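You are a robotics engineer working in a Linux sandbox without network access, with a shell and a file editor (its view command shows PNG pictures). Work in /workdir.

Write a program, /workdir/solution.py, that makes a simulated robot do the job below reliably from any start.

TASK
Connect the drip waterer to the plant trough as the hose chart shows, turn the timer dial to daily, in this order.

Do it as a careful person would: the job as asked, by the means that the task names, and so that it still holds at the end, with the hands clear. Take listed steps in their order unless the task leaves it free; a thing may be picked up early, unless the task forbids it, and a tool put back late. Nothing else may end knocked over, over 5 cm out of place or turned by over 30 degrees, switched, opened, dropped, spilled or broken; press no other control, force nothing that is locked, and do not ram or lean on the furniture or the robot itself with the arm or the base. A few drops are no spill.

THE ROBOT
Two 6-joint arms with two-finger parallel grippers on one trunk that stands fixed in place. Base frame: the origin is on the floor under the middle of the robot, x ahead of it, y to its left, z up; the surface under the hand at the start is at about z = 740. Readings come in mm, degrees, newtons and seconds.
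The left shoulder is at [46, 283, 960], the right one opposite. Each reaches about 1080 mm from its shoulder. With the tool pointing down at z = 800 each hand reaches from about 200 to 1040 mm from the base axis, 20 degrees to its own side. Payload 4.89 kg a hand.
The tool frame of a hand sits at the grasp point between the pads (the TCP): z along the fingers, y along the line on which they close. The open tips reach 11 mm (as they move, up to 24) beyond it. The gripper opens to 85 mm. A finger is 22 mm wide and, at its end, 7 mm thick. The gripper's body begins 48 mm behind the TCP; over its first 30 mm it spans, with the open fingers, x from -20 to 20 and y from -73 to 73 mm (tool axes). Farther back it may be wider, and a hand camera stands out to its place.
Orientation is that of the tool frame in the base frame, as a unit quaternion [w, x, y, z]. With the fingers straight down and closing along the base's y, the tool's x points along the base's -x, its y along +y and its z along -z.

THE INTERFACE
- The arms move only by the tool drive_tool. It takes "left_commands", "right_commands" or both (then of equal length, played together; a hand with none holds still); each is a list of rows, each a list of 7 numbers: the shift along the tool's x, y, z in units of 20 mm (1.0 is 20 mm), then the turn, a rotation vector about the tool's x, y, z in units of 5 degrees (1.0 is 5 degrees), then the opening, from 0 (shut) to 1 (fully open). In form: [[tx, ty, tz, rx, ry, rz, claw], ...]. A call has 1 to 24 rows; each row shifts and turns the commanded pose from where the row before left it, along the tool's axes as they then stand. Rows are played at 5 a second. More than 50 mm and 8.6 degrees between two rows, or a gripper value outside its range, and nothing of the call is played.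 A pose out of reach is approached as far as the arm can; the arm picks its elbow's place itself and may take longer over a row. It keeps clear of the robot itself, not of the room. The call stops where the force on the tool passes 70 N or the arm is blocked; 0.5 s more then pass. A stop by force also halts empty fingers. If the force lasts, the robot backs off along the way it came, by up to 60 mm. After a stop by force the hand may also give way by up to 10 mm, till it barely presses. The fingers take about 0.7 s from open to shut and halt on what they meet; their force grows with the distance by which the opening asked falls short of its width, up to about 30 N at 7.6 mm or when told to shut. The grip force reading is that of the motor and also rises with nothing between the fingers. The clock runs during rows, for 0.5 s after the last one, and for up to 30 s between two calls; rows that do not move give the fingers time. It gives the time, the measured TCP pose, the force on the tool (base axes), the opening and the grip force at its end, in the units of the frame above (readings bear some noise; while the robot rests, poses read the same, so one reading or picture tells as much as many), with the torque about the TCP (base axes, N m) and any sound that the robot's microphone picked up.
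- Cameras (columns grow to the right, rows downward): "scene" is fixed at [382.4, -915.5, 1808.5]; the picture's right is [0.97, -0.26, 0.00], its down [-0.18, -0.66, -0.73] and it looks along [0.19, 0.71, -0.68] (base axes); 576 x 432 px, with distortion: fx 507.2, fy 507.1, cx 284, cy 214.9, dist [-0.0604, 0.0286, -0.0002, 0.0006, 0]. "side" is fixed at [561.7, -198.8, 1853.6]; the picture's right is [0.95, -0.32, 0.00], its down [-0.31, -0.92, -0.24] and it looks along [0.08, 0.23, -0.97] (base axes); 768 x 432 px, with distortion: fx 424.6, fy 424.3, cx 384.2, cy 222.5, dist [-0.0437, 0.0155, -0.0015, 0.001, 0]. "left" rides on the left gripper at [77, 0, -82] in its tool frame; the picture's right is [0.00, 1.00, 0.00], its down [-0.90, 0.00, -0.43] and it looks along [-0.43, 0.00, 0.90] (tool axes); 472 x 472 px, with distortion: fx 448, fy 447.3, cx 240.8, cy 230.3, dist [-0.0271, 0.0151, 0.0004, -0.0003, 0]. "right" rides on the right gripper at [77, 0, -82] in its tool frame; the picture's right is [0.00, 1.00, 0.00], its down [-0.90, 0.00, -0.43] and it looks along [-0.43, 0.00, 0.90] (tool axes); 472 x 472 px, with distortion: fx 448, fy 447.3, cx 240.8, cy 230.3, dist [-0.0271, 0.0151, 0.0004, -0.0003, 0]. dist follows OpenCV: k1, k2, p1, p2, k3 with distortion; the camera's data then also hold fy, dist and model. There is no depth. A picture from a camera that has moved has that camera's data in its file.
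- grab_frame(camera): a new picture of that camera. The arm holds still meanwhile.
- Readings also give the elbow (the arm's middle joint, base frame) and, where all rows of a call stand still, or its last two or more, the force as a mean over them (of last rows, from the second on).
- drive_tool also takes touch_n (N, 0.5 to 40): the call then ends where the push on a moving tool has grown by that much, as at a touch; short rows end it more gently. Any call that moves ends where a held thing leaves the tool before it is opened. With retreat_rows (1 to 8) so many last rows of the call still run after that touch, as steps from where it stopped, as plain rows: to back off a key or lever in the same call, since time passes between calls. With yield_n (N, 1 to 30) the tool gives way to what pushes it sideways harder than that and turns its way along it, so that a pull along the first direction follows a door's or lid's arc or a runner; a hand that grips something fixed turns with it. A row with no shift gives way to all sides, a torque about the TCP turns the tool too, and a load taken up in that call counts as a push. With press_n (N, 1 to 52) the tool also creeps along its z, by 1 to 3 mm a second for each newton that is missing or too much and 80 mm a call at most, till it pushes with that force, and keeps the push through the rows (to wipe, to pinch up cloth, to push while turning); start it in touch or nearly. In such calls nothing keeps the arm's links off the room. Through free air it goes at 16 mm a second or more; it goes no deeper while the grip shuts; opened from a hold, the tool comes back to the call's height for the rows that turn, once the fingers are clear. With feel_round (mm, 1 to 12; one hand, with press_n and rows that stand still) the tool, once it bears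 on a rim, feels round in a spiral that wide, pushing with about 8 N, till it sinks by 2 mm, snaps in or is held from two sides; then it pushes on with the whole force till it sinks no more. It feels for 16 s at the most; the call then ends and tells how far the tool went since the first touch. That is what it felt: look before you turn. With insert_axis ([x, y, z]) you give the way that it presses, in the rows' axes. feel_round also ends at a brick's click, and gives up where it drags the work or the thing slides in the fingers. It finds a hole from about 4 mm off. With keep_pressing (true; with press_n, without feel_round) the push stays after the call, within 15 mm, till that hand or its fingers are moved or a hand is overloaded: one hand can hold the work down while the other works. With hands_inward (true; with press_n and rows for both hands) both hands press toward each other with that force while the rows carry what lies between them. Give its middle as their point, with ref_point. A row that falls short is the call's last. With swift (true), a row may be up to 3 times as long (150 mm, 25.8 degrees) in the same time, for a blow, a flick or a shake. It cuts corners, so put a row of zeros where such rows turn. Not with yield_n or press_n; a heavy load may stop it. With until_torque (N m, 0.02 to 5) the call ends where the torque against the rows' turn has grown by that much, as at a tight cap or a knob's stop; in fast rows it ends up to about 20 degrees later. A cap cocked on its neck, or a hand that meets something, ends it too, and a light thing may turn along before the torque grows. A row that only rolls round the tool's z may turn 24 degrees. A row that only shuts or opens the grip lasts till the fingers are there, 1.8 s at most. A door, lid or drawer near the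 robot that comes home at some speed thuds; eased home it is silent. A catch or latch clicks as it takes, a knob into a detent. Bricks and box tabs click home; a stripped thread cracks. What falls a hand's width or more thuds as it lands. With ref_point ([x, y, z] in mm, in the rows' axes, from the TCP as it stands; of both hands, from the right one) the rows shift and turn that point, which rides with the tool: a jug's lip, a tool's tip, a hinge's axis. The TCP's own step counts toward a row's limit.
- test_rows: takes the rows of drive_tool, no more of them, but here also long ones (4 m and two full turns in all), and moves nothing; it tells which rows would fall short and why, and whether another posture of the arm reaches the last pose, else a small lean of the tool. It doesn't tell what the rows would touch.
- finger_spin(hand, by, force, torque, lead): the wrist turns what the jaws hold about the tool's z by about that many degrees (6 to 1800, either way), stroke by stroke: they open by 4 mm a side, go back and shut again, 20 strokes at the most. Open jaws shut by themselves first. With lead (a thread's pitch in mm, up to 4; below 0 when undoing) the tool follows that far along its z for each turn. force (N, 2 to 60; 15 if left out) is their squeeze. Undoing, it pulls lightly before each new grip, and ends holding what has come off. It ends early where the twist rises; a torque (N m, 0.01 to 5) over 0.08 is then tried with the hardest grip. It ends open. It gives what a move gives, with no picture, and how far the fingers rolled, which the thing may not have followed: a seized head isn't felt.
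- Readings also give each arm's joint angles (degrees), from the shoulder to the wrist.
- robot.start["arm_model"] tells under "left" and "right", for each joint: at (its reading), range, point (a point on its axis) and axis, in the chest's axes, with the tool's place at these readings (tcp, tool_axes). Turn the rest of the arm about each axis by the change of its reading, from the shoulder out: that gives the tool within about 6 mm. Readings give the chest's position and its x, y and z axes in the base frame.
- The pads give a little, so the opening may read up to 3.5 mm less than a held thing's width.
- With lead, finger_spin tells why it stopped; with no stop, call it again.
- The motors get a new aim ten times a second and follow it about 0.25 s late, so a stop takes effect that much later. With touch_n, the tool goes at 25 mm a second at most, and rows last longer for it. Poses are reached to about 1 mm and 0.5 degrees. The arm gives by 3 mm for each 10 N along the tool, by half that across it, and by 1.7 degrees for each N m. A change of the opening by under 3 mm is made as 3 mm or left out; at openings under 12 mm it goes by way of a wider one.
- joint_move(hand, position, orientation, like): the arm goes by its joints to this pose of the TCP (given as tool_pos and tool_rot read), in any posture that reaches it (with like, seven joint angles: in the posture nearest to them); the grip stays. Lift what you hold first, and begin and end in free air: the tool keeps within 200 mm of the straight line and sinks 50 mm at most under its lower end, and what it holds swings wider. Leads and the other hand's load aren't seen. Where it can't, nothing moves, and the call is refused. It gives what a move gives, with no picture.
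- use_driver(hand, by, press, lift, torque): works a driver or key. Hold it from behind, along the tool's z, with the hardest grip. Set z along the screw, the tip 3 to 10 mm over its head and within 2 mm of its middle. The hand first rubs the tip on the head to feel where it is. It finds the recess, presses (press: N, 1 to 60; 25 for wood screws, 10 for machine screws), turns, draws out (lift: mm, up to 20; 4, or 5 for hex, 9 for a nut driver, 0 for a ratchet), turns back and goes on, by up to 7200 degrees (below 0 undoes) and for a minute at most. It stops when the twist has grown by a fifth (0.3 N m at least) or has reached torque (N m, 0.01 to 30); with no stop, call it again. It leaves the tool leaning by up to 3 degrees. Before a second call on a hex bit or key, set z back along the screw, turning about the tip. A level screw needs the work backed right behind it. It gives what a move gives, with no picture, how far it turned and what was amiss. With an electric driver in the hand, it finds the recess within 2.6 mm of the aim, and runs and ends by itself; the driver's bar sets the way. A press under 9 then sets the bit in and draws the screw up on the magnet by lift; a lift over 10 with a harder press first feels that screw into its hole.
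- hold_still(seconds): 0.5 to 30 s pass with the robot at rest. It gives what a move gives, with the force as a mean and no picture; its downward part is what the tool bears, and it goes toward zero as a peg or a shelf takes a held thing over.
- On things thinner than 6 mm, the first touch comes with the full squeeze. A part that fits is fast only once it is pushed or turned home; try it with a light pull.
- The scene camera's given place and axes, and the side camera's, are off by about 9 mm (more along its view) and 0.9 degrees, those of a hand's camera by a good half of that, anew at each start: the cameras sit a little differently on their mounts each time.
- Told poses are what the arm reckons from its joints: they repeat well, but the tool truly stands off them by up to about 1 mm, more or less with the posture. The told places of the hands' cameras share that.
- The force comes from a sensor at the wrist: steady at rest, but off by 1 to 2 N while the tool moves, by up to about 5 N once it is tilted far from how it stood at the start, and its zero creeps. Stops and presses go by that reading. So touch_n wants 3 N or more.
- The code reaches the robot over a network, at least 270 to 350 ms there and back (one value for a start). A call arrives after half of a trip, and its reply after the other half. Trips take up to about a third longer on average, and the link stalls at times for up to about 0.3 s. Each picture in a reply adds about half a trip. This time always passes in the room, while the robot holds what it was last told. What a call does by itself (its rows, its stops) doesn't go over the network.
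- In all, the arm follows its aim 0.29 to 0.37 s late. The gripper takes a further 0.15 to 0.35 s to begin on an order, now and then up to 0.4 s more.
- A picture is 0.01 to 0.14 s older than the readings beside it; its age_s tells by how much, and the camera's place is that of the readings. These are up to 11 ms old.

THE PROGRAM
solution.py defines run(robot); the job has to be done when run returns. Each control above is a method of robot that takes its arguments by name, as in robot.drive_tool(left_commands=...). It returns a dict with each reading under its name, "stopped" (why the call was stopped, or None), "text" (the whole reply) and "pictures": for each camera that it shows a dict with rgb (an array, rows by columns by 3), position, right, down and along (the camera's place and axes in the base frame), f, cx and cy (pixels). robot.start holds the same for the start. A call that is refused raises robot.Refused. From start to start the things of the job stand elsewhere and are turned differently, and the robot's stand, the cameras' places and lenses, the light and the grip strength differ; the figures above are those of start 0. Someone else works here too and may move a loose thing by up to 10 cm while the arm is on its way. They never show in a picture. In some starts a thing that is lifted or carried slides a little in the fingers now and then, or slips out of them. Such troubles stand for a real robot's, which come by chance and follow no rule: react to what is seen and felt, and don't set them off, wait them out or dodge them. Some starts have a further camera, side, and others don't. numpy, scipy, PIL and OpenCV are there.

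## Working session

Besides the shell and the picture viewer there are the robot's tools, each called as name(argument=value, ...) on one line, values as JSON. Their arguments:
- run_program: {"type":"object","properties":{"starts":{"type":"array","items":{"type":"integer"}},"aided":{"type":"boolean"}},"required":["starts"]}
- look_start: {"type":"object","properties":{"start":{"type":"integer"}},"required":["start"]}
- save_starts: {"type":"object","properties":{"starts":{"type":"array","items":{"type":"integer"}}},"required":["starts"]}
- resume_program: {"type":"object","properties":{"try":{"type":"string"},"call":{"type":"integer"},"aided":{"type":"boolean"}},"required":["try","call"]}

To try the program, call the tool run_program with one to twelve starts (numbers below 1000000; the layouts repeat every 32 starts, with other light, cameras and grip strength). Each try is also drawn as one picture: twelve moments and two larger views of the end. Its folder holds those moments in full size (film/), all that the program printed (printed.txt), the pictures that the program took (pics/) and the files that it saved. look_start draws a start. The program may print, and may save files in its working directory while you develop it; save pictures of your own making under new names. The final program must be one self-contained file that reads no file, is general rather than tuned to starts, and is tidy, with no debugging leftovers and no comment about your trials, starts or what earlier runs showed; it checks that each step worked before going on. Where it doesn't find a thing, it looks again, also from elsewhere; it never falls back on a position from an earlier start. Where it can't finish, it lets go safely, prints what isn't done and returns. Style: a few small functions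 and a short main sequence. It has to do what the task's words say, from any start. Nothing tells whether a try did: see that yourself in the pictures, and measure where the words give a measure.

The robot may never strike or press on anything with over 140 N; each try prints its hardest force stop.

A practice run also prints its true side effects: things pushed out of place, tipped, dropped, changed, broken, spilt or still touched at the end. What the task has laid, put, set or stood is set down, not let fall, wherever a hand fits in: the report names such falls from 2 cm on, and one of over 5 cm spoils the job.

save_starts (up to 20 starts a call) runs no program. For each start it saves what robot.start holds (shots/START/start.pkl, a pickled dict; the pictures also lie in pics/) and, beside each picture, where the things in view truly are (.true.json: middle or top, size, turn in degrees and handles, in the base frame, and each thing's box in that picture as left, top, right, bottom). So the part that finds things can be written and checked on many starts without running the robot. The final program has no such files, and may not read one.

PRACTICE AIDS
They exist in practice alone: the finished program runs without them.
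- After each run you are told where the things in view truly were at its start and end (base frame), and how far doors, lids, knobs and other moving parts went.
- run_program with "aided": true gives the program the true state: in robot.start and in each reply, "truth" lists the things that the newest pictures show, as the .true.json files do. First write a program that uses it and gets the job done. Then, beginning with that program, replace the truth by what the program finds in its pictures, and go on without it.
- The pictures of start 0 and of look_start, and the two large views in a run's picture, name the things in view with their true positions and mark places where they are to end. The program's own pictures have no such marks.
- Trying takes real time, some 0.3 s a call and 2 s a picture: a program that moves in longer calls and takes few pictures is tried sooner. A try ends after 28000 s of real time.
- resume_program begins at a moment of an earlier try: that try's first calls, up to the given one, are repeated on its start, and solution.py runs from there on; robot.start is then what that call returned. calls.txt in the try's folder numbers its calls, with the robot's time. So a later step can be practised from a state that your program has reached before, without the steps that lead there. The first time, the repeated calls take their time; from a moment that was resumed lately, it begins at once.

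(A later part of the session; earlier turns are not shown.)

run_program(starts=[5147,5179,5122,5123,5124,5128,5132,5133,5145,5146,5149,5129])

```text
start 5147: the program ran to its end; ended at 491 s after 225 calls; force stops 0; side effects: none; picture: runs/048_start5147/film.png
truly, at the start (base frame, mm): yellow hose middle [667.0, -139.0, 745.0]; yellow connector middle [468.0, 67.0, 747.0], turned -139.0 degrees; yellow connector middle [882.0, -330.0, 747.0], turned 18.0 degrees; red hose middle [593.0, -100.0, 746.0]; red connector middle [367.0, 79.0, 748.0], turned -130.0 degrees; red connector middle [832.0, -262.0, 748.0], turned 111.0 degrees; blue hose middle [665.0, -72.0, 744.0]; blue connector middle [454.0, 124.0, 747.0], turned 37.0 degrees; blue connector middle [878.0, -268.0, 747.0], turned 35.0 degrees; timer dial middle [603.0, 210.0, 879.0], turned to 0.0 degrees (shut 0.0, open 180.0); drip waterer middle [630.0, 210.0, 805.0], turned -29.0 degrees
truly, at the end (base frame, mm): yellow hose middle [628.0, -51.0, 760.0]; yellow connector middle [545.0, 183.0, 778.0], turned -128.0 degrees; yellow connector middle [854.0, -134.0, 778.0], turned -18.0 degrees; red hose middle [585.0, -21.0, 760.0]; red connector middle [598.0, 153.0, 778.0], turned 150.0 degrees; red connector middle [727.0, 6.0, 778.0], turned 132.0 degrees; blue hose middle [654.0, -89.0, 757.0]; blue connector middle [653.0, 123.0, 778.0], turned 153.0 degrees; blue connector middle [791.0, -64.0, 778.0], turned 135.0 degrees; timer dial middle [603.0, 211.0, 879.0], turned to 89.9 degrees (shut 0.0, open 180.0); drip waterer middle [631.0, 211.0, 805.0], turned -29.0 degrees; hose chart middle [916.0, 209.0, 873.0], turned -45.0 degrees; plant trough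 middle [840.0, -19.0, 815.0], turned -48.0 degrees
truly, parts that move: timer dial turns from 0 (shut) to 180 (open) degrees: 0 at the start, 0 to 89.9 on the way, 89.9 at the end; kit box lid flap turns from 90 (shut) to 0 (open) degrees: 0 at the start, 0 to 0 on the way, 0 at the end; kit box lid turns from 90 (shut) to 0 (open) degrees: 0 at the start, 0 to 0 on the way, 0 at the end; kit box right lid wing turns from 90 (shut) to 0 (open) degrees: 0 at the start, 0 to 0 on the way, 0 at the end; kit box left lid wing turns from 90 (shut) to 0 (open) degrees: 0 at the start, 0 to 0 on the way, 0 at the end; kit box back wall turns from 90 (shut) to 0 (open) degrees: -0 at the start, -0 to -0 on the way, -0 at the end
Done: the three hoses are connected and the timer is at daily.

start 5179: the program ran to its end; ended at 490 s after 237 calls; force stops 0; side effects: none; picture: runs/048_start5179/film.png
truly, at the start (base frame, mm): yellow hose middle [667.0, -139.0, 745.0]; yellow connector middle [468.0, 67.0, 747.0], turned -139.0 degrees; yellow connector middle [882.0, -330.0, 747.0], turned 18.0 degrees; red hose middle [593.0, -100.0, 746.0]; red connector middle [367.0, 79.0, 748.0], turned -130.0 degrees; red connector middle [832.0, -262.0, 748.0], turned 111.0 degrees; blue hose middle [665.0, -72.0, 744.0]; blue connector middle [454.0, 124.0, 747.0], turned 37.0 degrees; blue connector middle [878.0, -268.0, 747.0], turned 35.0 degrees; timer dial middle [603.0, 210.0, 879.0], turned to 0.0 degrees (shut 0.0, open 180.0); drip waterer middle [630.0, 210.0, 805.0], turned -29.0 degrees
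truly, at the end (base frame, mm): yellow hose middle [629.0, -50.0, 760.0]; yellow connector middle [545.0, 184.0, 778.0], turned -135.0 degrees; yellow connector middle [855.0, -134.0, 778.0], turned 107.0 degrees; red hose middle [585.0, -22.0, 760.0]; red connector middle [598.0, 154.0, 778.0], turned 152.0 degrees; red connector middle [727.0, 6.0, 778.0], turned 132.0 degrees; blue hose middle [653.0, -89.0, 757.0]; blue connector middle [652.0, 123.0, 778.0], turned -83.0 degrees; blue connector middle [791.0, -64.0, 778.0], turned 115.0 degrees; timer dial middle [604.0, 212.0, 879.0], turned to 90.1 degrees (shut 0.0, open 180.0); drip waterer middle [631.0, 211.0, 805.0], turned -29.0 degrees; hose chart middle [916.0, 209.0, 873.0], turned -45.0 degrees; plant trough middle [840.0, -19.0, 815.0], turned -47.0 degrees
truly, parts that move: timer dial turns from 0 (shut) to 180 (open) degrees: 0 at the start, 0 to 90.1 on the way, 90.1 at the end; kit box lid flap turns from 90 (shut) to 0 (open) degrees: 0 at the start, 0 to 0 on the way, 0 at the end; kit box lid turns from 90 (shut) to 0 (open) degrees: 0 at the start, 0 to 0 on the way, 0 at the end; kit box right lid wing turns from 90 (shut) to 0 (open) degrees: 0 at the start, 0 to 0 on the way, 0 at the end; kit box left lid wing turns from 90 (shut) to 0 (open) degrees: 0 at the start, 0 to 0 on the way, 0 at the end; kit box back wall turns from 90 (shut) to 0 (open) degrees: -0 at the start, -0 to -0 on the way, -0 at the end
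Done: the three hoses are connected and the timer is at daily.

start 5122: the program ran to its end; ended at 440 s after 198 calls; force stops 0; side effects: none; picture: runs/048_start5122/film.png
truly, at the start (base frame, mm): yellow hose middle [418.0, -316.0, 745.0]; yellow connector middle [439.0, -30.0, 747.0], turned -6.0 degrees; yellow connector middle [369.0, -599.0, 748.0], turned 88.0 degrees; red hose middle [354.0, -463.0, 744.0]; red connector middle [337.0, -175.0, 747.0], turned -4.0 degrees; red connector middle [375.0, -751.0, 747.0], turned -4.0 degrees; blue hose middle [377.0, -343.0, 744.0]; blue connector middle [346.0, -56.0, 747.0], turned -2.0 degrees; blue connector middle [420.0, -628.0, 747.0], turned -1.0 degrees; timer dial middle [551.0, -213.0, 879.0], turned to 0.0 degrees (shut 0.0, open 180.0); drip waterer middle [568.0, -235.0, 805.0], turned -80.0 degrees
truly, at the end (base frame, mm): yellow hose middle [401.0, -413.0, 757.0]; yellow connector middle [492.0, -186.0, 778.0], turned -135.0 degrees; yellow connector middle [508.0, -619.0, 778.0], turned 87.0 degrees; red hose middle [358.0, -342.0, 758.0]; red connector middle [503.0, -246.0, 778.0], turned -175.0 degrees; red connector middle [499.0, -429.0, 778.0], turned -14.0 degrees; blue hose middle [371.0, -445.0, 757.0]; blue connector middle [514.0, -307.0, 778.0], turned 101.0 degrees; blue connector middle [504.0, -524.0, 778.0], turned 82.0 degrees; timer dial middle [552.0, -213.0, 879.0], turned to 90.4 degrees (shut 0.0, open 180.0); drip waterer middle [569.0, -234.0, 805.0], turned -80.0 degrees; hose chart middle [791.0, -342.0, 873.0], turned -91.0 degrees; plant trough middle [570.0, -521.0, 815.0], turned -87.0 degrees
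truly, parts that move: timer dial turns from 0 (shut) to 180 (open) degrees: 0 at the start, 0 to 90.4 on the way, 90.4 at the end; kit box lid flap turns from 90 (shut) to 0 (open) degrees: 0 at the start, 0 to 0 on the way, 0 at the end; kit box lid turns from 90 (shut) to 0 (open) degrees: 0 at the start, 0 to 0 on the way, 0 at the end; kit box right lid wing turns from 90 (shut) to 0 (open) degrees: 0 at the start, 0 to 0 on the way, 0 at the end
Done: the three hoses are connected and the timer is at daily.

start 5123: the program ran to its end; ended at 539 s after 231 calls; force stops 0; side effects: none; picture: runs/048_start5123/film.png
truly, at the start (base frame, mm): yellow hose middle [402.0, -383.0, 746.0]; yellow connector middle [318.0, -107.0, 748.0], turned 109.0 degrees; yellow connector middle [469.0, -664.0, 747.0], turned -4.0 degrees; red hose middle [333.0, -304.0, 744.0]; red connector middle [360.0, -17.0, 747.0], turned -13.0 degrees; red connector middle [314.0, -592.0, 747.0], turned -15.0 degrees; blue hose middle [406.0, -340.0, 744.0]; blue connector middle [419.0, -52.0, 747.0], turned -7.0 degrees; blue connector middle [394.0, -627.0, 747.0], turned -8.0 degrees; timer dial middle [533.0, -140.0, 879.0], turned to 0.0 degrees (shut 0.0, open 180.0); drip waterer middle [552.0, -160.0, 805.0], turned -74.0 degrees; plant trough middle [580.0, -460.0, 815.0], turned -81.0 degrees
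truly, at the end (base frame, mm): yellow hose middle [409.0, -360.0, 761.0]; yellow connector middle [472.0, -118.0, 778.0], turned 175.0 degrees; yellow connector middle [530.0, -564.0, 778.0], turned 95.0 degrees; red hose middle [353.0, -297.0, 758.0]; red connector middle [488.0, -178.0, 778.0], turned -162.0 degrees; red connector middle [499.0, -377.0, 778.0], turned 64.0 degrees; blue hose middle [376.0, -393.0, 756.0]; blue connector middle [505.0, -237.0, 778.0], turned 169.0 degrees; blue connector middle [515.0, -471.0, 778.0], turned 81.0 degrees; timer dial middle [534.0, -140.0, 879.0], turned to 89.7 degrees (shut 0.0, open 180.0); drip waterer middle [553.0, -160.0, 805.0], turned -74.0 degrees; hose chart middle [786.0, -331.0, 873.0], turned -93.0 degrees; plant trough middle [580.0, -460.0, 815.0], turned -81.0 degrees
truly, parts that move: timer dial turns from 0 (shut) to 180 (open) degrees: 0 at the start, 0 to 89.7 on the way, 89.7 at the end; kit box lid flap turns from 90 (shut) to 0 (open) degrees: 0 at the start, 0 to 0 on the way, 0 at the end; kit box left lid wing turns from 90 (shut) to 0 (open) degrees: 0 at the start, 0 to 0 on the way, 0 at the end; kit box lid turns from 90 (shut) to 0 (open) degrees: 0 at the start, 0 to 0 on the way, 0 at the end; kit box right lid wing turns from 90 (shut) to 0 (open) degrees: 0 at the start, 0 to 0 on the way, 0 at the end
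Done: the three hoses are connected and the timer is at daily.

start 5124: the program ran to its end; ended at 533 s after 240 calls; force stops 0; side effects: none; picture: runs/048_start5124/film.png
truly, at the start (base frame, mm): yellow hose middle [468.0, -358.0, 745.0]; yellow connector middle [403.0, -77.0, 747.0], turned 4.0 degrees; yellow connector middle [553.0, -634.0, 748.0], turned 112.0 degrees; red hose middle [328.0, -334.0, 744.0]; red connector middle [346.0, -46.0, 747.0], turned -8.0 degrees; red connector middle [311.0, -622.0, 747.0], turned -11.0 degrees; blue hose middle [513.0, -432.0, 744.0]; blue connector middle [514.0, -142.0, 747.0], turned -11.0 degrees; blue connector middle [508.0, -720.0, 747.0], turned -21.0 degrees; timer dial middle [622.0, -182.0, 879.0], turned to 0.0 degrees (shut 0.0, open 180.0); drip waterer middle [636.0, -205.0, 805.0], turned -86.0 degrees; plant trough middle [639.0, -502.0, 815.0], turned -95.0 degrees
truly, at the end (base frame, mm): yellow hose middle [465.0, -370.0, 760.0]; yellow connector middle [565.0, -149.0, 778.0], turned -161.0 degrees; yellow connector middle [563.0, -590.0, 778.0], turned 75.0 degrees; red hose middle [432.0, -301.0, 758.0]; red connector middle [570.0, -210.0, 778.0], turned -134.0 degrees; red connector middle [582.0, -401.0, 778.0], turned 71.0 degrees; blue hose middle [436.0, -407.0, 756.0]; blue connector middle [575.0, -272.0, 778.0], turned -114.0 degrees; blue connector middle [572.0, -496.0, 778.0], turned -96.0 degrees; timer dial middle [622.0, -182.0, 879.0], turned to 90.3 degrees (shut 0.0, open 180.0); drip waterer middle [636.0, -205.0, 805.0], turned -86.0 degrees; plant trough middle [639.0, -502.0, 815.0], turned -96.0 degrees; hose chart middle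 [839.0, -471.0, 873.0], turned -92.0 degrees
truly, parts that move: timer dial turns from 0 (shut) to 180 (open) degrees: 0 at the start, 0 to 90.3 on the way, 90.3 at the end; kit box lid flap turns from 90 (shut) to 0 (open) degrees: 0 at the start, 0 to 0 on the way, 0 at the end; kit box left lid wing turns from 90 (shut) to 0 (open) degrees: 0 at the start, 0 to 0 on the way, 0 at the end; kit box lid turns from 90 (shut) to 0 (open) degrees: 0 at the start, 0 to 0 on the way, 0 at the end; kit box right lid wing turns from 90 (shut) to 0 (open) degrees: 0 at the start, 0 to 0 on the way, 0 at the end
Done: the three hoses are connected and the timer is at daily.

start 5128: the program ran to its end; ended at 485 s after 220 calls; force stops 0; side effects: none; picture: runs/048_start5128/film.png
truly, at the start (base frame, mm): yellow hose middle [476.0, -296.0, 744.0]; yellow connector middle [516.0, -12.0, 747.0], turned -13.0 degrees; yellow connector middle [440.0, -582.0, 747.0], turned -10.0 degrees; red hose middle [345.0, -351.0, 744.0]; red connector middle [336.0, -63.0, 747.0], turned -3.0 degrees; red connector middle [354.0, -639.0, 747.0], turned -5.0 degrees; blue hose middle [495.0, -448.0, 746.0]; blue connector middle [442.0, -164.0, 748.0], turned 104.0 degrees; blue connector middle [527.0, -734.0, 747.0], turned -126.0 degrees; timer dial middle [611.0, -192.0, 879.0], turned to 0.0 degrees (shut 0.0, open 180.0)
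truly, at the end (base frame, mm): yellow hose middle [424.0, -407.0, 759.0]; yellow connector middle [546.0, -185.0, 778.0], turned 155.0 degrees; yellow connector middle [517.0, -600.0, 778.0], turned 11.0 degrees; red hose middle [400.0, -330.0, 759.0]; red connector middle [577.0, -239.0, 778.0], turned -80.0 degrees; red connector middle [502.0, -411.0, 778.0], turned 18.0 degrees; blue hose middle [421.0, -419.0, 757.0]; blue connector middle [607.0, -293.0, 778.0], turned 119.0 degrees; blue connector middle [510.0, -505.0, 778.0], turned 95.0 degrees; timer dial middle [612.0, -192.0, 879.0], turned to 89.9 degrees (shut 0.0, open 180.0); drip waterer middle [635.0, -206.0, 805.0], turned -61.0 degrees; hose chart middle [846.0, -400.0, 873.0], turned -90.0 degrees; plant trough middle [576.0, -500.0, 815.0], turned -85.0 degrees
truly, parts that move: timer dial turns from 0 (shut) to 180 (open) degrees: 0 at the start, 0 to 89.9 on the way, 89.9 at the end; kit box lid flap turns from 90 (shut) to 0 (open) degrees: 0 at the start, 0 to 0 on the way, 0 at the end; kit box left lid wing turns from 90 (shut) to 0 (open) degrees: 0 at the start, 0 to 0 on the way, 0 at the end; kit box lid turns from 90 (shut) to 0 (open) degrees: 0 at the start, 0 to 0 on the way, 0 at the end; kit box right lid wing turns from 90 (shut) to 0 (open) degrees: 0 at the start, 0 to 0 on the way, 0 at the end; kit box right back ear turns from 90 (shut) to 0 (open) degrees: 0 at the start, 0 to 0 on the way, 0 at the end
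Done: the three hoses are connected and the timer is at daily.

start 5132: the program ran to its end; ended at 540 s after 245 calls; force stops 0; side effects: none; picture: runs/048_start5132/film.png
truly, at the start (base frame, mm): yellow hose middle [395.0, -320.0, 744.0]; yellow connector middle [405.0, -37.0, 747.0], turned -18.0 degrees; yellow connector middle [477.0, -588.0, 748.0], turned 122.0 degrees; red hose middle [328.0, -417.0, 744.0]; red connector middle [337.0, -129.0, 747.0], turned -5.0 degrees; red connector middle [324.0, -706.0, 747.0], turned -5.0 degrees; blue hose middle [446.0, -391.0, 744.0]; blue connector middle [429.0, -103.0, 747.0], turned -4.0 degrees; blue connector middle [463.0, -679.0, 747.0], turned -8.0 degrees; timer dial middle [539.0, -186.0, 879.0], turned to 0.0 degrees (shut 0.0, open 180.0); drip waterer middle [554.0, -209.0, 805.0], turned -85.0 degrees
truly, at the end (base frame, mm): yellow hose middle [398.0, -387.0, 759.0]; yellow connector middle [483.0, -153.0, 778.0], turned -110.0 degrees; yellow connector middle [500.0, -607.0, 778.0], turned -14.0 degrees; red hose middle [349.0, -321.0, 757.0]; red connector middle [488.0, -214.0, 778.0], turned -147.0 degrees; red connector middle [495.0, -418.0, 778.0], turned -14.0 degrees; blue hose middle [380.0, -425.0, 758.0]; blue connector middle [493.0, -276.0, 778.0], turned -130.0 degrees; blue connector middle [497.0, -513.0, 778.0], turned 175.0 degrees; timer dial middle [539.0, -186.0, 879.0], turned to 90.4 degrees (shut 0.0, open 180.0); drip waterer middle [554.0, -209.0, 805.0], turned -85.0 degrees; plant trough middle [564.0, -511.0, 815.0], turned -88.0 degrees; hose chart middle [797.0, -470.0, 873.0], turned -91.0 degrees
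truly, parts that move: timer dial turns from 0 (shut) to 180 (open) degrees: 0 at the start, 0 to 90.4 on the way, 90.4 at the end; kit box lid flap turns from 90 (shut) to 0 (open) degrees: 0 at the start, 0 to 0 on the way, 0 at the end; kit box left lid wing turns from 90 (shut) to 0 (open) degrees: 0 at the start, 0 to 0 on the way, 0 at the end; kit box lid turns from 90 (shut) to 0 (open) degrees: 0 at the start, 0 to 0 on the way, 0 at the end; kit box right lid wing turns from 90 (shut) to 0 (open) degrees: 0 at the start, 0 to 0 on the way, 0 at the end
Done: the three hoses are connected and the timer is at daily.

start 5133: the program ran to its end; ended at 484 s after 220 calls; force stops 0; side effects: none; picture: runs/048_start5133/film.png
truly, at the start (base frame, mm): yellow hose middle [456.0, -602.0, 746.0]; yellow connector middle [405.0, -320.0, 747.0], turned -5.0 degrees; yellow connector middle [505.0, -884.0, 747.0], turned -171.0 degrees; red hose middle [357.0, -441.0, 744.0]; red connector middle [381.0, -153.0, 747.0], turned -9.0 degrees; red connector middle [334.0, -728.0, 747.0], turned -12.0 degrees; blue hose middle [476.0, -521.0, 745.0]; blue connector middle [446.0, -234.0, 747.0], turned -167.0 degrees; blue connector middle [521.0, -805.0, 748.0], turned 33.0 degrees; timer dial middle [561.0, -339.0, 879.0], turned to 0.0 degrees (shut 0.0, open 180.0)
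truly, at the end (base frame, mm): yellow hose middle [427.0, -520.0, 757.0]; yellow connector middle [511.0, -297.0, 778.0], turned 140.0 degrees; yellow connector middle [524.0, -743.0, 778.0], turned -4.0 degrees; red hose middle [378.0, -447.0, 759.0]; red connector middle [506.0, -358.0, 778.0], turned -141.0 degrees; red connector middle [536.0, -554.0, 778.0], turned 69.0 degrees; blue hose middle [380.0, -542.0, 757.0]; blue connector middle [500.0, -420.0, 778.0], turned -145.0 degrees; blue connector middle [530.0, -649.0, 778.0], turned 79.0 degrees; timer dial middle [561.0, -339.0, 879.0], turned to 90.1 degrees (shut 0.0, open 180.0); drip waterer middle [572.0, -364.0, 805.0], turned -95.0 degrees; plant trough middle [596.0, -653.0, 815.0], turned -94.0 degrees; hose chart middle [831.0, -622.0, 873.0], turned -91.0 degrees
truly, parts that move: timer dial turns from 0 (shut) to 180 (open) degrees: 0 at the start, 0 to 90.1 on the way, 90.1 at the end; kit box lid flap turns from 90 (shut) to 0 (open) degrees: 0 at the start, 0 to 0 on the way, 0 at the end; kit box left lid wing turns from 90 (shut) to 0 (open) degrees: 0 at the start, 0 to 0 on the way, 0 at the end; kit box lid turns from 90 (shut) to 0 (open) degrees: 0 at the start, 0 to 0 on the way, 0 at the end
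Done: the three hoses are connected and the timer is at daily.

start 5145: the program ran to its end; ended at 460 s after 215 calls; force stops 0; side effects: none; picture: runs/048_start5145/film.png
truly, at the start (base frame, mm): yellow hose middle [430.0, -302.0, 744.0]; yellow connector middle [472.0, -16.0, 747.0], turned -19.0 degrees; yellow connector middle [389.0, -587.0, 747.0], turned -16.0 degrees; red hose middle [386.0, -361.0, 744.0]; red connector middle [431.0, -76.0, 747.0], turned -13.0 degrees; red connector middle [342.0, -646.0, 747.0], turned -16.0 degrees; blue hose middle [480.0, -449.0, 744.0]; blue connector middle [481.0, -161.0, 747.0], turned -12.0 degrees; blue connector middle [489.0, -737.0, 747.0], turned -9.0 degrees; timer dial middle [603.0, -207.0, 879.0], turned to 0.0 degrees (shut 0.0, open 180.0); drip waterer middle [618.0, -229.0, 805.0], turned -85.0 degrees
truly, at the end (base frame, mm): yellow hose middle [423.0, -390.0, 758.0]; yellow connector middle [547.0, -174.0, 778.0], turned -143.0 degrees; yellow connector middle [498.0, -604.0, 778.0], turned -27.0 degrees; red hose middle [385.0, -310.0, 758.0]; red connector middle [553.0, -235.0, 778.0], turned 134.0 degrees; red connector middle [502.0, -414.0, 778.0], turned 80.0 degrees; blue hose middle [393.0, -415.0, 756.0]; blue connector middle [559.0, -297.0, 778.0], turned 97.0 degrees; blue connector middle [500.0, -509.0, 778.0], turned 88.0 degrees; timer dial middle [604.0, -206.0, 879.0], turned to 89.7 degrees (shut 0.0, open 180.0); drip waterer middle [619.0, -229.0, 805.0], turned -85.0 degrees; hose chart middle [797.0, -375.0, 873.0], turned -89.0 degrees; plant trough middle [567.0, -511.0, 815.0], turned -91.0 degrees
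truly, parts that move: timer dial turns from 0 (shut) to 180 (open) degrees: 0 at the start, 0 to 89.7 on the way, 89.7 at the end; kit box lid flap turns from 90 (shut) to 0 (open) degrees: 0 at the start, 0 to 0 on the way, 0 at the end; kit box left lid wing turns from 90 (shut) to 0 (open) degrees: 0 at the start, 0 to 0 on the way, 0 at the end; kit box lid turns from 90 (shut) to 0 (open) degrees: 0 at the start, 0 to 0 on the way, 0 at the end; kit box right lid wing turns from 90 (shut) to 0 (open) degrees: 0 at the start, 0 to 0 on the way, 0 at the end
Done: the three hoses are connected and the timer is at daily.

start 5146: the program ran to its end; ended at 664 s after 283 calls; force stops 0; side effects: none; picture: runs/048_start5146/film.png
truly, at the start (base frame, mm): yellow hose middle [406.0, -538.0, 744.0]; yellow connector middle [432.0, -251.0, 747.0], turned -11.0 degrees; yellow connector middle [381.0, -825.0, 747.0], turned -12.0 degrees; red hose middle [327.0, -415.0, 744.0]; red connector middle [348.0, -128.0, 747.0], turned -9.0 degrees; red connector middle [307.0, -703.0, 747.0], turned -11.0 degrees; blue hose middle [471.0, -386.0, 744.0]; blue connector middle [474.0, -97.0, 747.0], turned -7.0 degrees; blue connector middle [468.0, -674.0, 747.0], turned -10.0 degrees; timer dial middle [536.0, -266.0, 879.0], turned to 0.0 degrees (shut 0.0, open 180.0); drip waterer middle [550.0, -290.0, 805.0], turned -89.0 degrees
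truly, at the end (base frame, mm): yellow hose middle [392.0, -443.0, 757.0]; yellow connector middle [482.0, -231.0, 778.0], turned -141.0 degrees; yellow connector middle [509.0, -651.0, 778.0], turned 65.0 degrees; red hose middle [373.0, -419.0, 759.0]; red connector middle [484.0, -292.0, 778.0], turned 118.0 degrees; red connector middle [538.0, -464.0, 778.0], turned 82.0 degrees; blue hose middle [366.0, -450.0, 758.0]; blue connector middle [486.0, -354.0, 778.0], turned 128.0 degrees; blue connector middle [524.0, -558.0, 778.0], turned 89.0 degrees; timer dial middle [537.0, -267.0, 879.0], turned to 89.6 degrees (shut 0.0, open 180.0); drip waterer middle [551.0, -290.0, 805.0], turned -88.0 degrees; hose chart middle [790.0, -444.0, 873.0], turned -89.0 degrees; plant trough middle [590.0, -567.0, 815.0], turned -98.0 degrees
truly, parts that move: timer dial turns from 0 (shut) to 180 (open) degrees: 0 at the start, 0 to 89.6 on the way, 89.6 at the end; kit box lid flap turns from 90 (shut) to 0 (open) degrees: 0 at the start, 0 to 0 on the way, 0 at the end; kit box left lid wing turns from 90 (shut) to 0 (open) degrees: 0 at the start, 0 to 0 on the way, 0 at the end; kit box lid turns from 90 (shut) to 0 (open) degrees: 0 at the start, 0 to 0 on the way, 0 at the end; kit box right lid wing turns from 90 (shut) to 0 (open) degrees: 0 at the start, 0 to 0 on the way, 0 at the end
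Trying again: the left hand fell short.
Trying again: stopped in row 6 (right hand): the force on the tool changed by as much as was asked; the commanded pose now lies on the row's line, as far along as the tool got.
Done: the three hoses are connected and the timer is at daily.

start 5149: the program ran to its end; ended at 666 s after 287 calls; force stops 0; side effects: none; picture: runs/048_start5149/film.png
truly, at the start (base frame, mm): yellow hose middle [284.0, -380.0, 745.0]; yellow connector middle [358.0, -102.0, 747.0], turned -17.0 degrees; yellow connector middle [248.0, -665.0, 747.0], turned -126.0 degrees; red hose middle [309.0, -344.0, 744.0]; red connector middle [276.0, -59.0, 747.0], turned -2.0 degrees; red connector middle [324.0, -631.0, 747.0], turned -10.0 degrees; blue hose middle [437.0, -394.0, 744.0]; blue connector middle [447.0, -105.0, 747.0], turned -8.0 degrees; blue connector middle [427.0, -682.0, 747.0], turned -11.0 degrees; timer dial middle [558.0, -133.0, 879.0], turned to 0.0 degrees (shut 0.0, open 180.0); plant trough middle [530.0, -448.0, 815.0], turned -94.0 degrees
truly, at the end (base frame, mm): yellow hose middle [364.0, -341.0, 761.0]; yellow connector middle [493.0, -126.0, 778.0], turned 176.0 degrees; yellow connector middle [458.0, -538.0, 778.0], turned 83.0 degrees; red hose middle [357.0, -269.0, 758.0]; red connector middle [525.0, -179.0, 778.0], turned 131.0 degrees; red connector middle [470.0, -349.0, 778.0], turned 59.0 degrees; blue hose middle [372.0, -352.0, 757.0]; blue connector middle [556.0, -233.0, 778.0], turned 121.0 degrees; blue connector middle [464.0, -444.0, 778.0], turned 86.0 degrees; timer dial middle [559.0, -132.0, 879.0], turned to 90.1 degrees (shut 0.0, open 180.0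); drip waterer middle [582.0, -146.0, 805.0], turned -60.0 degrees; hose chart middle [796.0, -350.0, 873.0], turned -90.0 degrees; plant trough middle [530.0, -448.0, 815.0], turned -94.0 degrees
truly, parts that move: timer dial turns from 0 (shut) to 180 (open) degrees: 0 at the start, 0 to 90.1 on the way, 90.1 at the end; kit box lid flap turns from 90 (shut) to 0 (open) degrees: 0 at the start, 0 to 0 on the way, 0 at the end; kit box left lid wing turns from 90 (shut) to 0 (open) degrees: 0 at the start, 0 to 0 on the way, 0 at the end; kit box lid turns from 90 (shut) to 0 (open) degrees: 0 at the start, 0 to 0 on the way, 0 at the end; kit box right lid wing turns from 90 (shut) to 0 (open) degrees: 0 at the start, 0 to 0 on the way, 0 at the end; kit box back wall turns from 90 (shut) to 0 (open) degrees: -0 at the start, -0 to -0 on the way, -0 at the end
Done: the three hoses are connected and the timer is at daily.

start 5129: the program ran to its end; ended at 555 s after 254 calls; force stops 0; side effects: none; picture: runs/048_start5129/film.png
truly, at the start (base frame, mm): yellow hose middle [614.0, -22.0, 745.0]; yellow connector middle [414.0, 185.0, 747.0], turned 38.0 degrees; yellow connector middle [791.0, -247.0, 748.0], turned 121.0 degrees; red hose middle [764.0, -168.0, 744.0]; red connector middle [520.0, -15.0, 747.0], turned 52.0 degrees; red connector middle [1009.0, -321.0, 747.0], turned 48.0 degrees; blue hose middle [637.0, 22.0, 744.0]; blue connector middle [444.0, 237.0, 747.0], turned 33.0 degrees; blue connector middle [838.0, -185.0, 747.0], turned 29.0 degrees; timer dial middle [672.0, 182.0, 879.0], turned to 0.0 degrees (shut 0.0, open 180.0)
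truly, at the end (base frame, mm): yellow hose middle [680.0, -77.0, 757.0]; yellow connector middle [610.0, 164.0, 778.0], turned -172.0 degrees; yellow connector middle [889.0, -186.0, 778.0], turned 76.0 degrees; red hose middle [613.0, -56.0, 758.0]; red connector middle [658.0, 126.0, 778.0], turned -143.0 degrees; red connector middle [775.0, -35.0, 778.0], turned 94.0 degrees; blue hose middle [651.0, -65.0, 759.0]; blue connector middle [706.0, 87.0, 778.0], turned 137.0 degrees; blue connector middle [832.0, -111.0, 778.0], turned -47.0 degrees; timer dial middle [673.0, 183.0, 879.0], turned to 90.4 degrees (shut 0.0, open 180.0); drip waterer middle [699.0, 178.0, 805.0], turned -39.0 degrees; hose chart middle [952.0, 226.0, 873.0], turned -49.0 degrees; plant trough middle [885.0, -71.0, 815.0], turned -53.0 degrees
truly, parts that move: timer dial turns from 0 (shut) to 180 (open) degrees: 0 at the start, 0 to 90.4 on the way, 90.4 at the end; kit box lid flap turns from 90 (shut) to 0 (open) degrees: 0 at the start, 0 to 0 on the way, 0 at the end; kit box lid turns from 90 (shut) to 0 (open) degrees: 0 at the start, 0 to 0 on the way, 0 at the end; kit box left lid wing turns from 90 (shut) to 0 (open) degrees: 0 at the start, 0 to 0 on the way, 0 at the end; kit box right lid wing turns from 90 (shut) to 0 (open) degrees: 0 at the start, 0 to 0 on the way, 0 at the end
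Done: the three hoses are connected and the timer is at daily.
```

```bash
cd /workdir; md5sum solution.py tools/final_v10.py; ls runs/048; cat tools/mont.py
```

```text
7c9b557ca5c78b92332be96e9ff5a96c  solution.py
7c9b557ca5c78b92332be96e9ff5a96c  tools/final_v10.py
import sys, cv2, numpy as np
def mont(files,out,cols=3,scale=1.0,label=True):
    ims=[cv2.imread(f) for f in files]
    ims=[cv2.resize(i,None,fx=scale,fy=scale,interpolation=cv2.INTER_CUBIC if scale>1 else cv2.INTER_AREA) for i in ims]
    h=max(i.shape[0] for i in ims); w=max(i.shape[1] for i in ims)
    rows=(len(ims)+cols-1)//cols
    M=np.zeros((rows*h,cols*w,3),np.uint8)
    for k,i in enumerate(ims):
        if label: cv2.putText(i,'/'.join(files[k].split('/')[-3:]).replace('pics/','').replace('.png',''),(3,12),0,0.4,(255,0,255),1)
        M[k//cols*h:k//cols*h+i.shape[0],k%cols*w:k%cols*w+i.shape[1]]=i
    cv2.imwrite(out,M)
if __name__=='__main__':
    mont(sys.argv[4:],sys.argv[1],int(sys.argv[2]),float(sys.argv[3]))ls: cannot access 'runs/048': No such file or directory
```

```bash
cd /workdir; ls; ls runs | tail -30; cat tools/list.py | head -30
```

```text
__pycache__
main.py
pics
runs
shots
solution.py
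start0
tools
view
041_start4120
042_start4099
042_start4100
042_start4104
042_start4108
042_start4109
042_start4123
042_start4124
042_start4125
042_start4126
042_start4127
043_start4123
043_start4155
043_start4187
044_start4123
045_start4123
046_start4123
047_start4187
048_start5122
048_start5123
048_start5124
048_start5128
048_start5129
048_start5132
048_start5133
048_start5145
048_start5146
048_start5147
048_start5149
048_start5179
import sys,glob,json,numpy as np
for f in sorted(glob.glob(sys.argv[1]+'/pics/*.json')):
    if 'true' in f: continue
    p=json.load(open(f)); print(f.split('/')[-1][:-5],int(p['position'][2]-740),end=' | ')
```

```bash
cd /workdir; cat > tools/ends.py <<'E'
import sys,glob,cv2,numpy as np
ims=[]
for d in sorted(glob.glob('runs/%s_*'%sys.argv[1])):
    f=glob.glob(d+'/*.png')
    im=cv2.imread(f[0])
    c=im[600:1000,53:586].copy()
    cv2.putText(c,d.split('_')[-1],(3,390),0,0.6,(255,0,255),2)
    ims.append(c)
cols=3
rows=(len(ims)+cols-1)//cols
h,w=ims[0].shape[:2]
M=np.zeros((rows*h,cols*w,3),np.uint8)
for k,i in enumerate(ims): M[k//cols*h:k//cols*h+h,k%cols*w:k%cols*w+w]=i
cv2.imwrite('view/ends.png',M)
E
python tools/ends.py 048; ls runs/048_start5122
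```

```text
calls.txt
film
film.png
pics
printed.txt
solution.py
```

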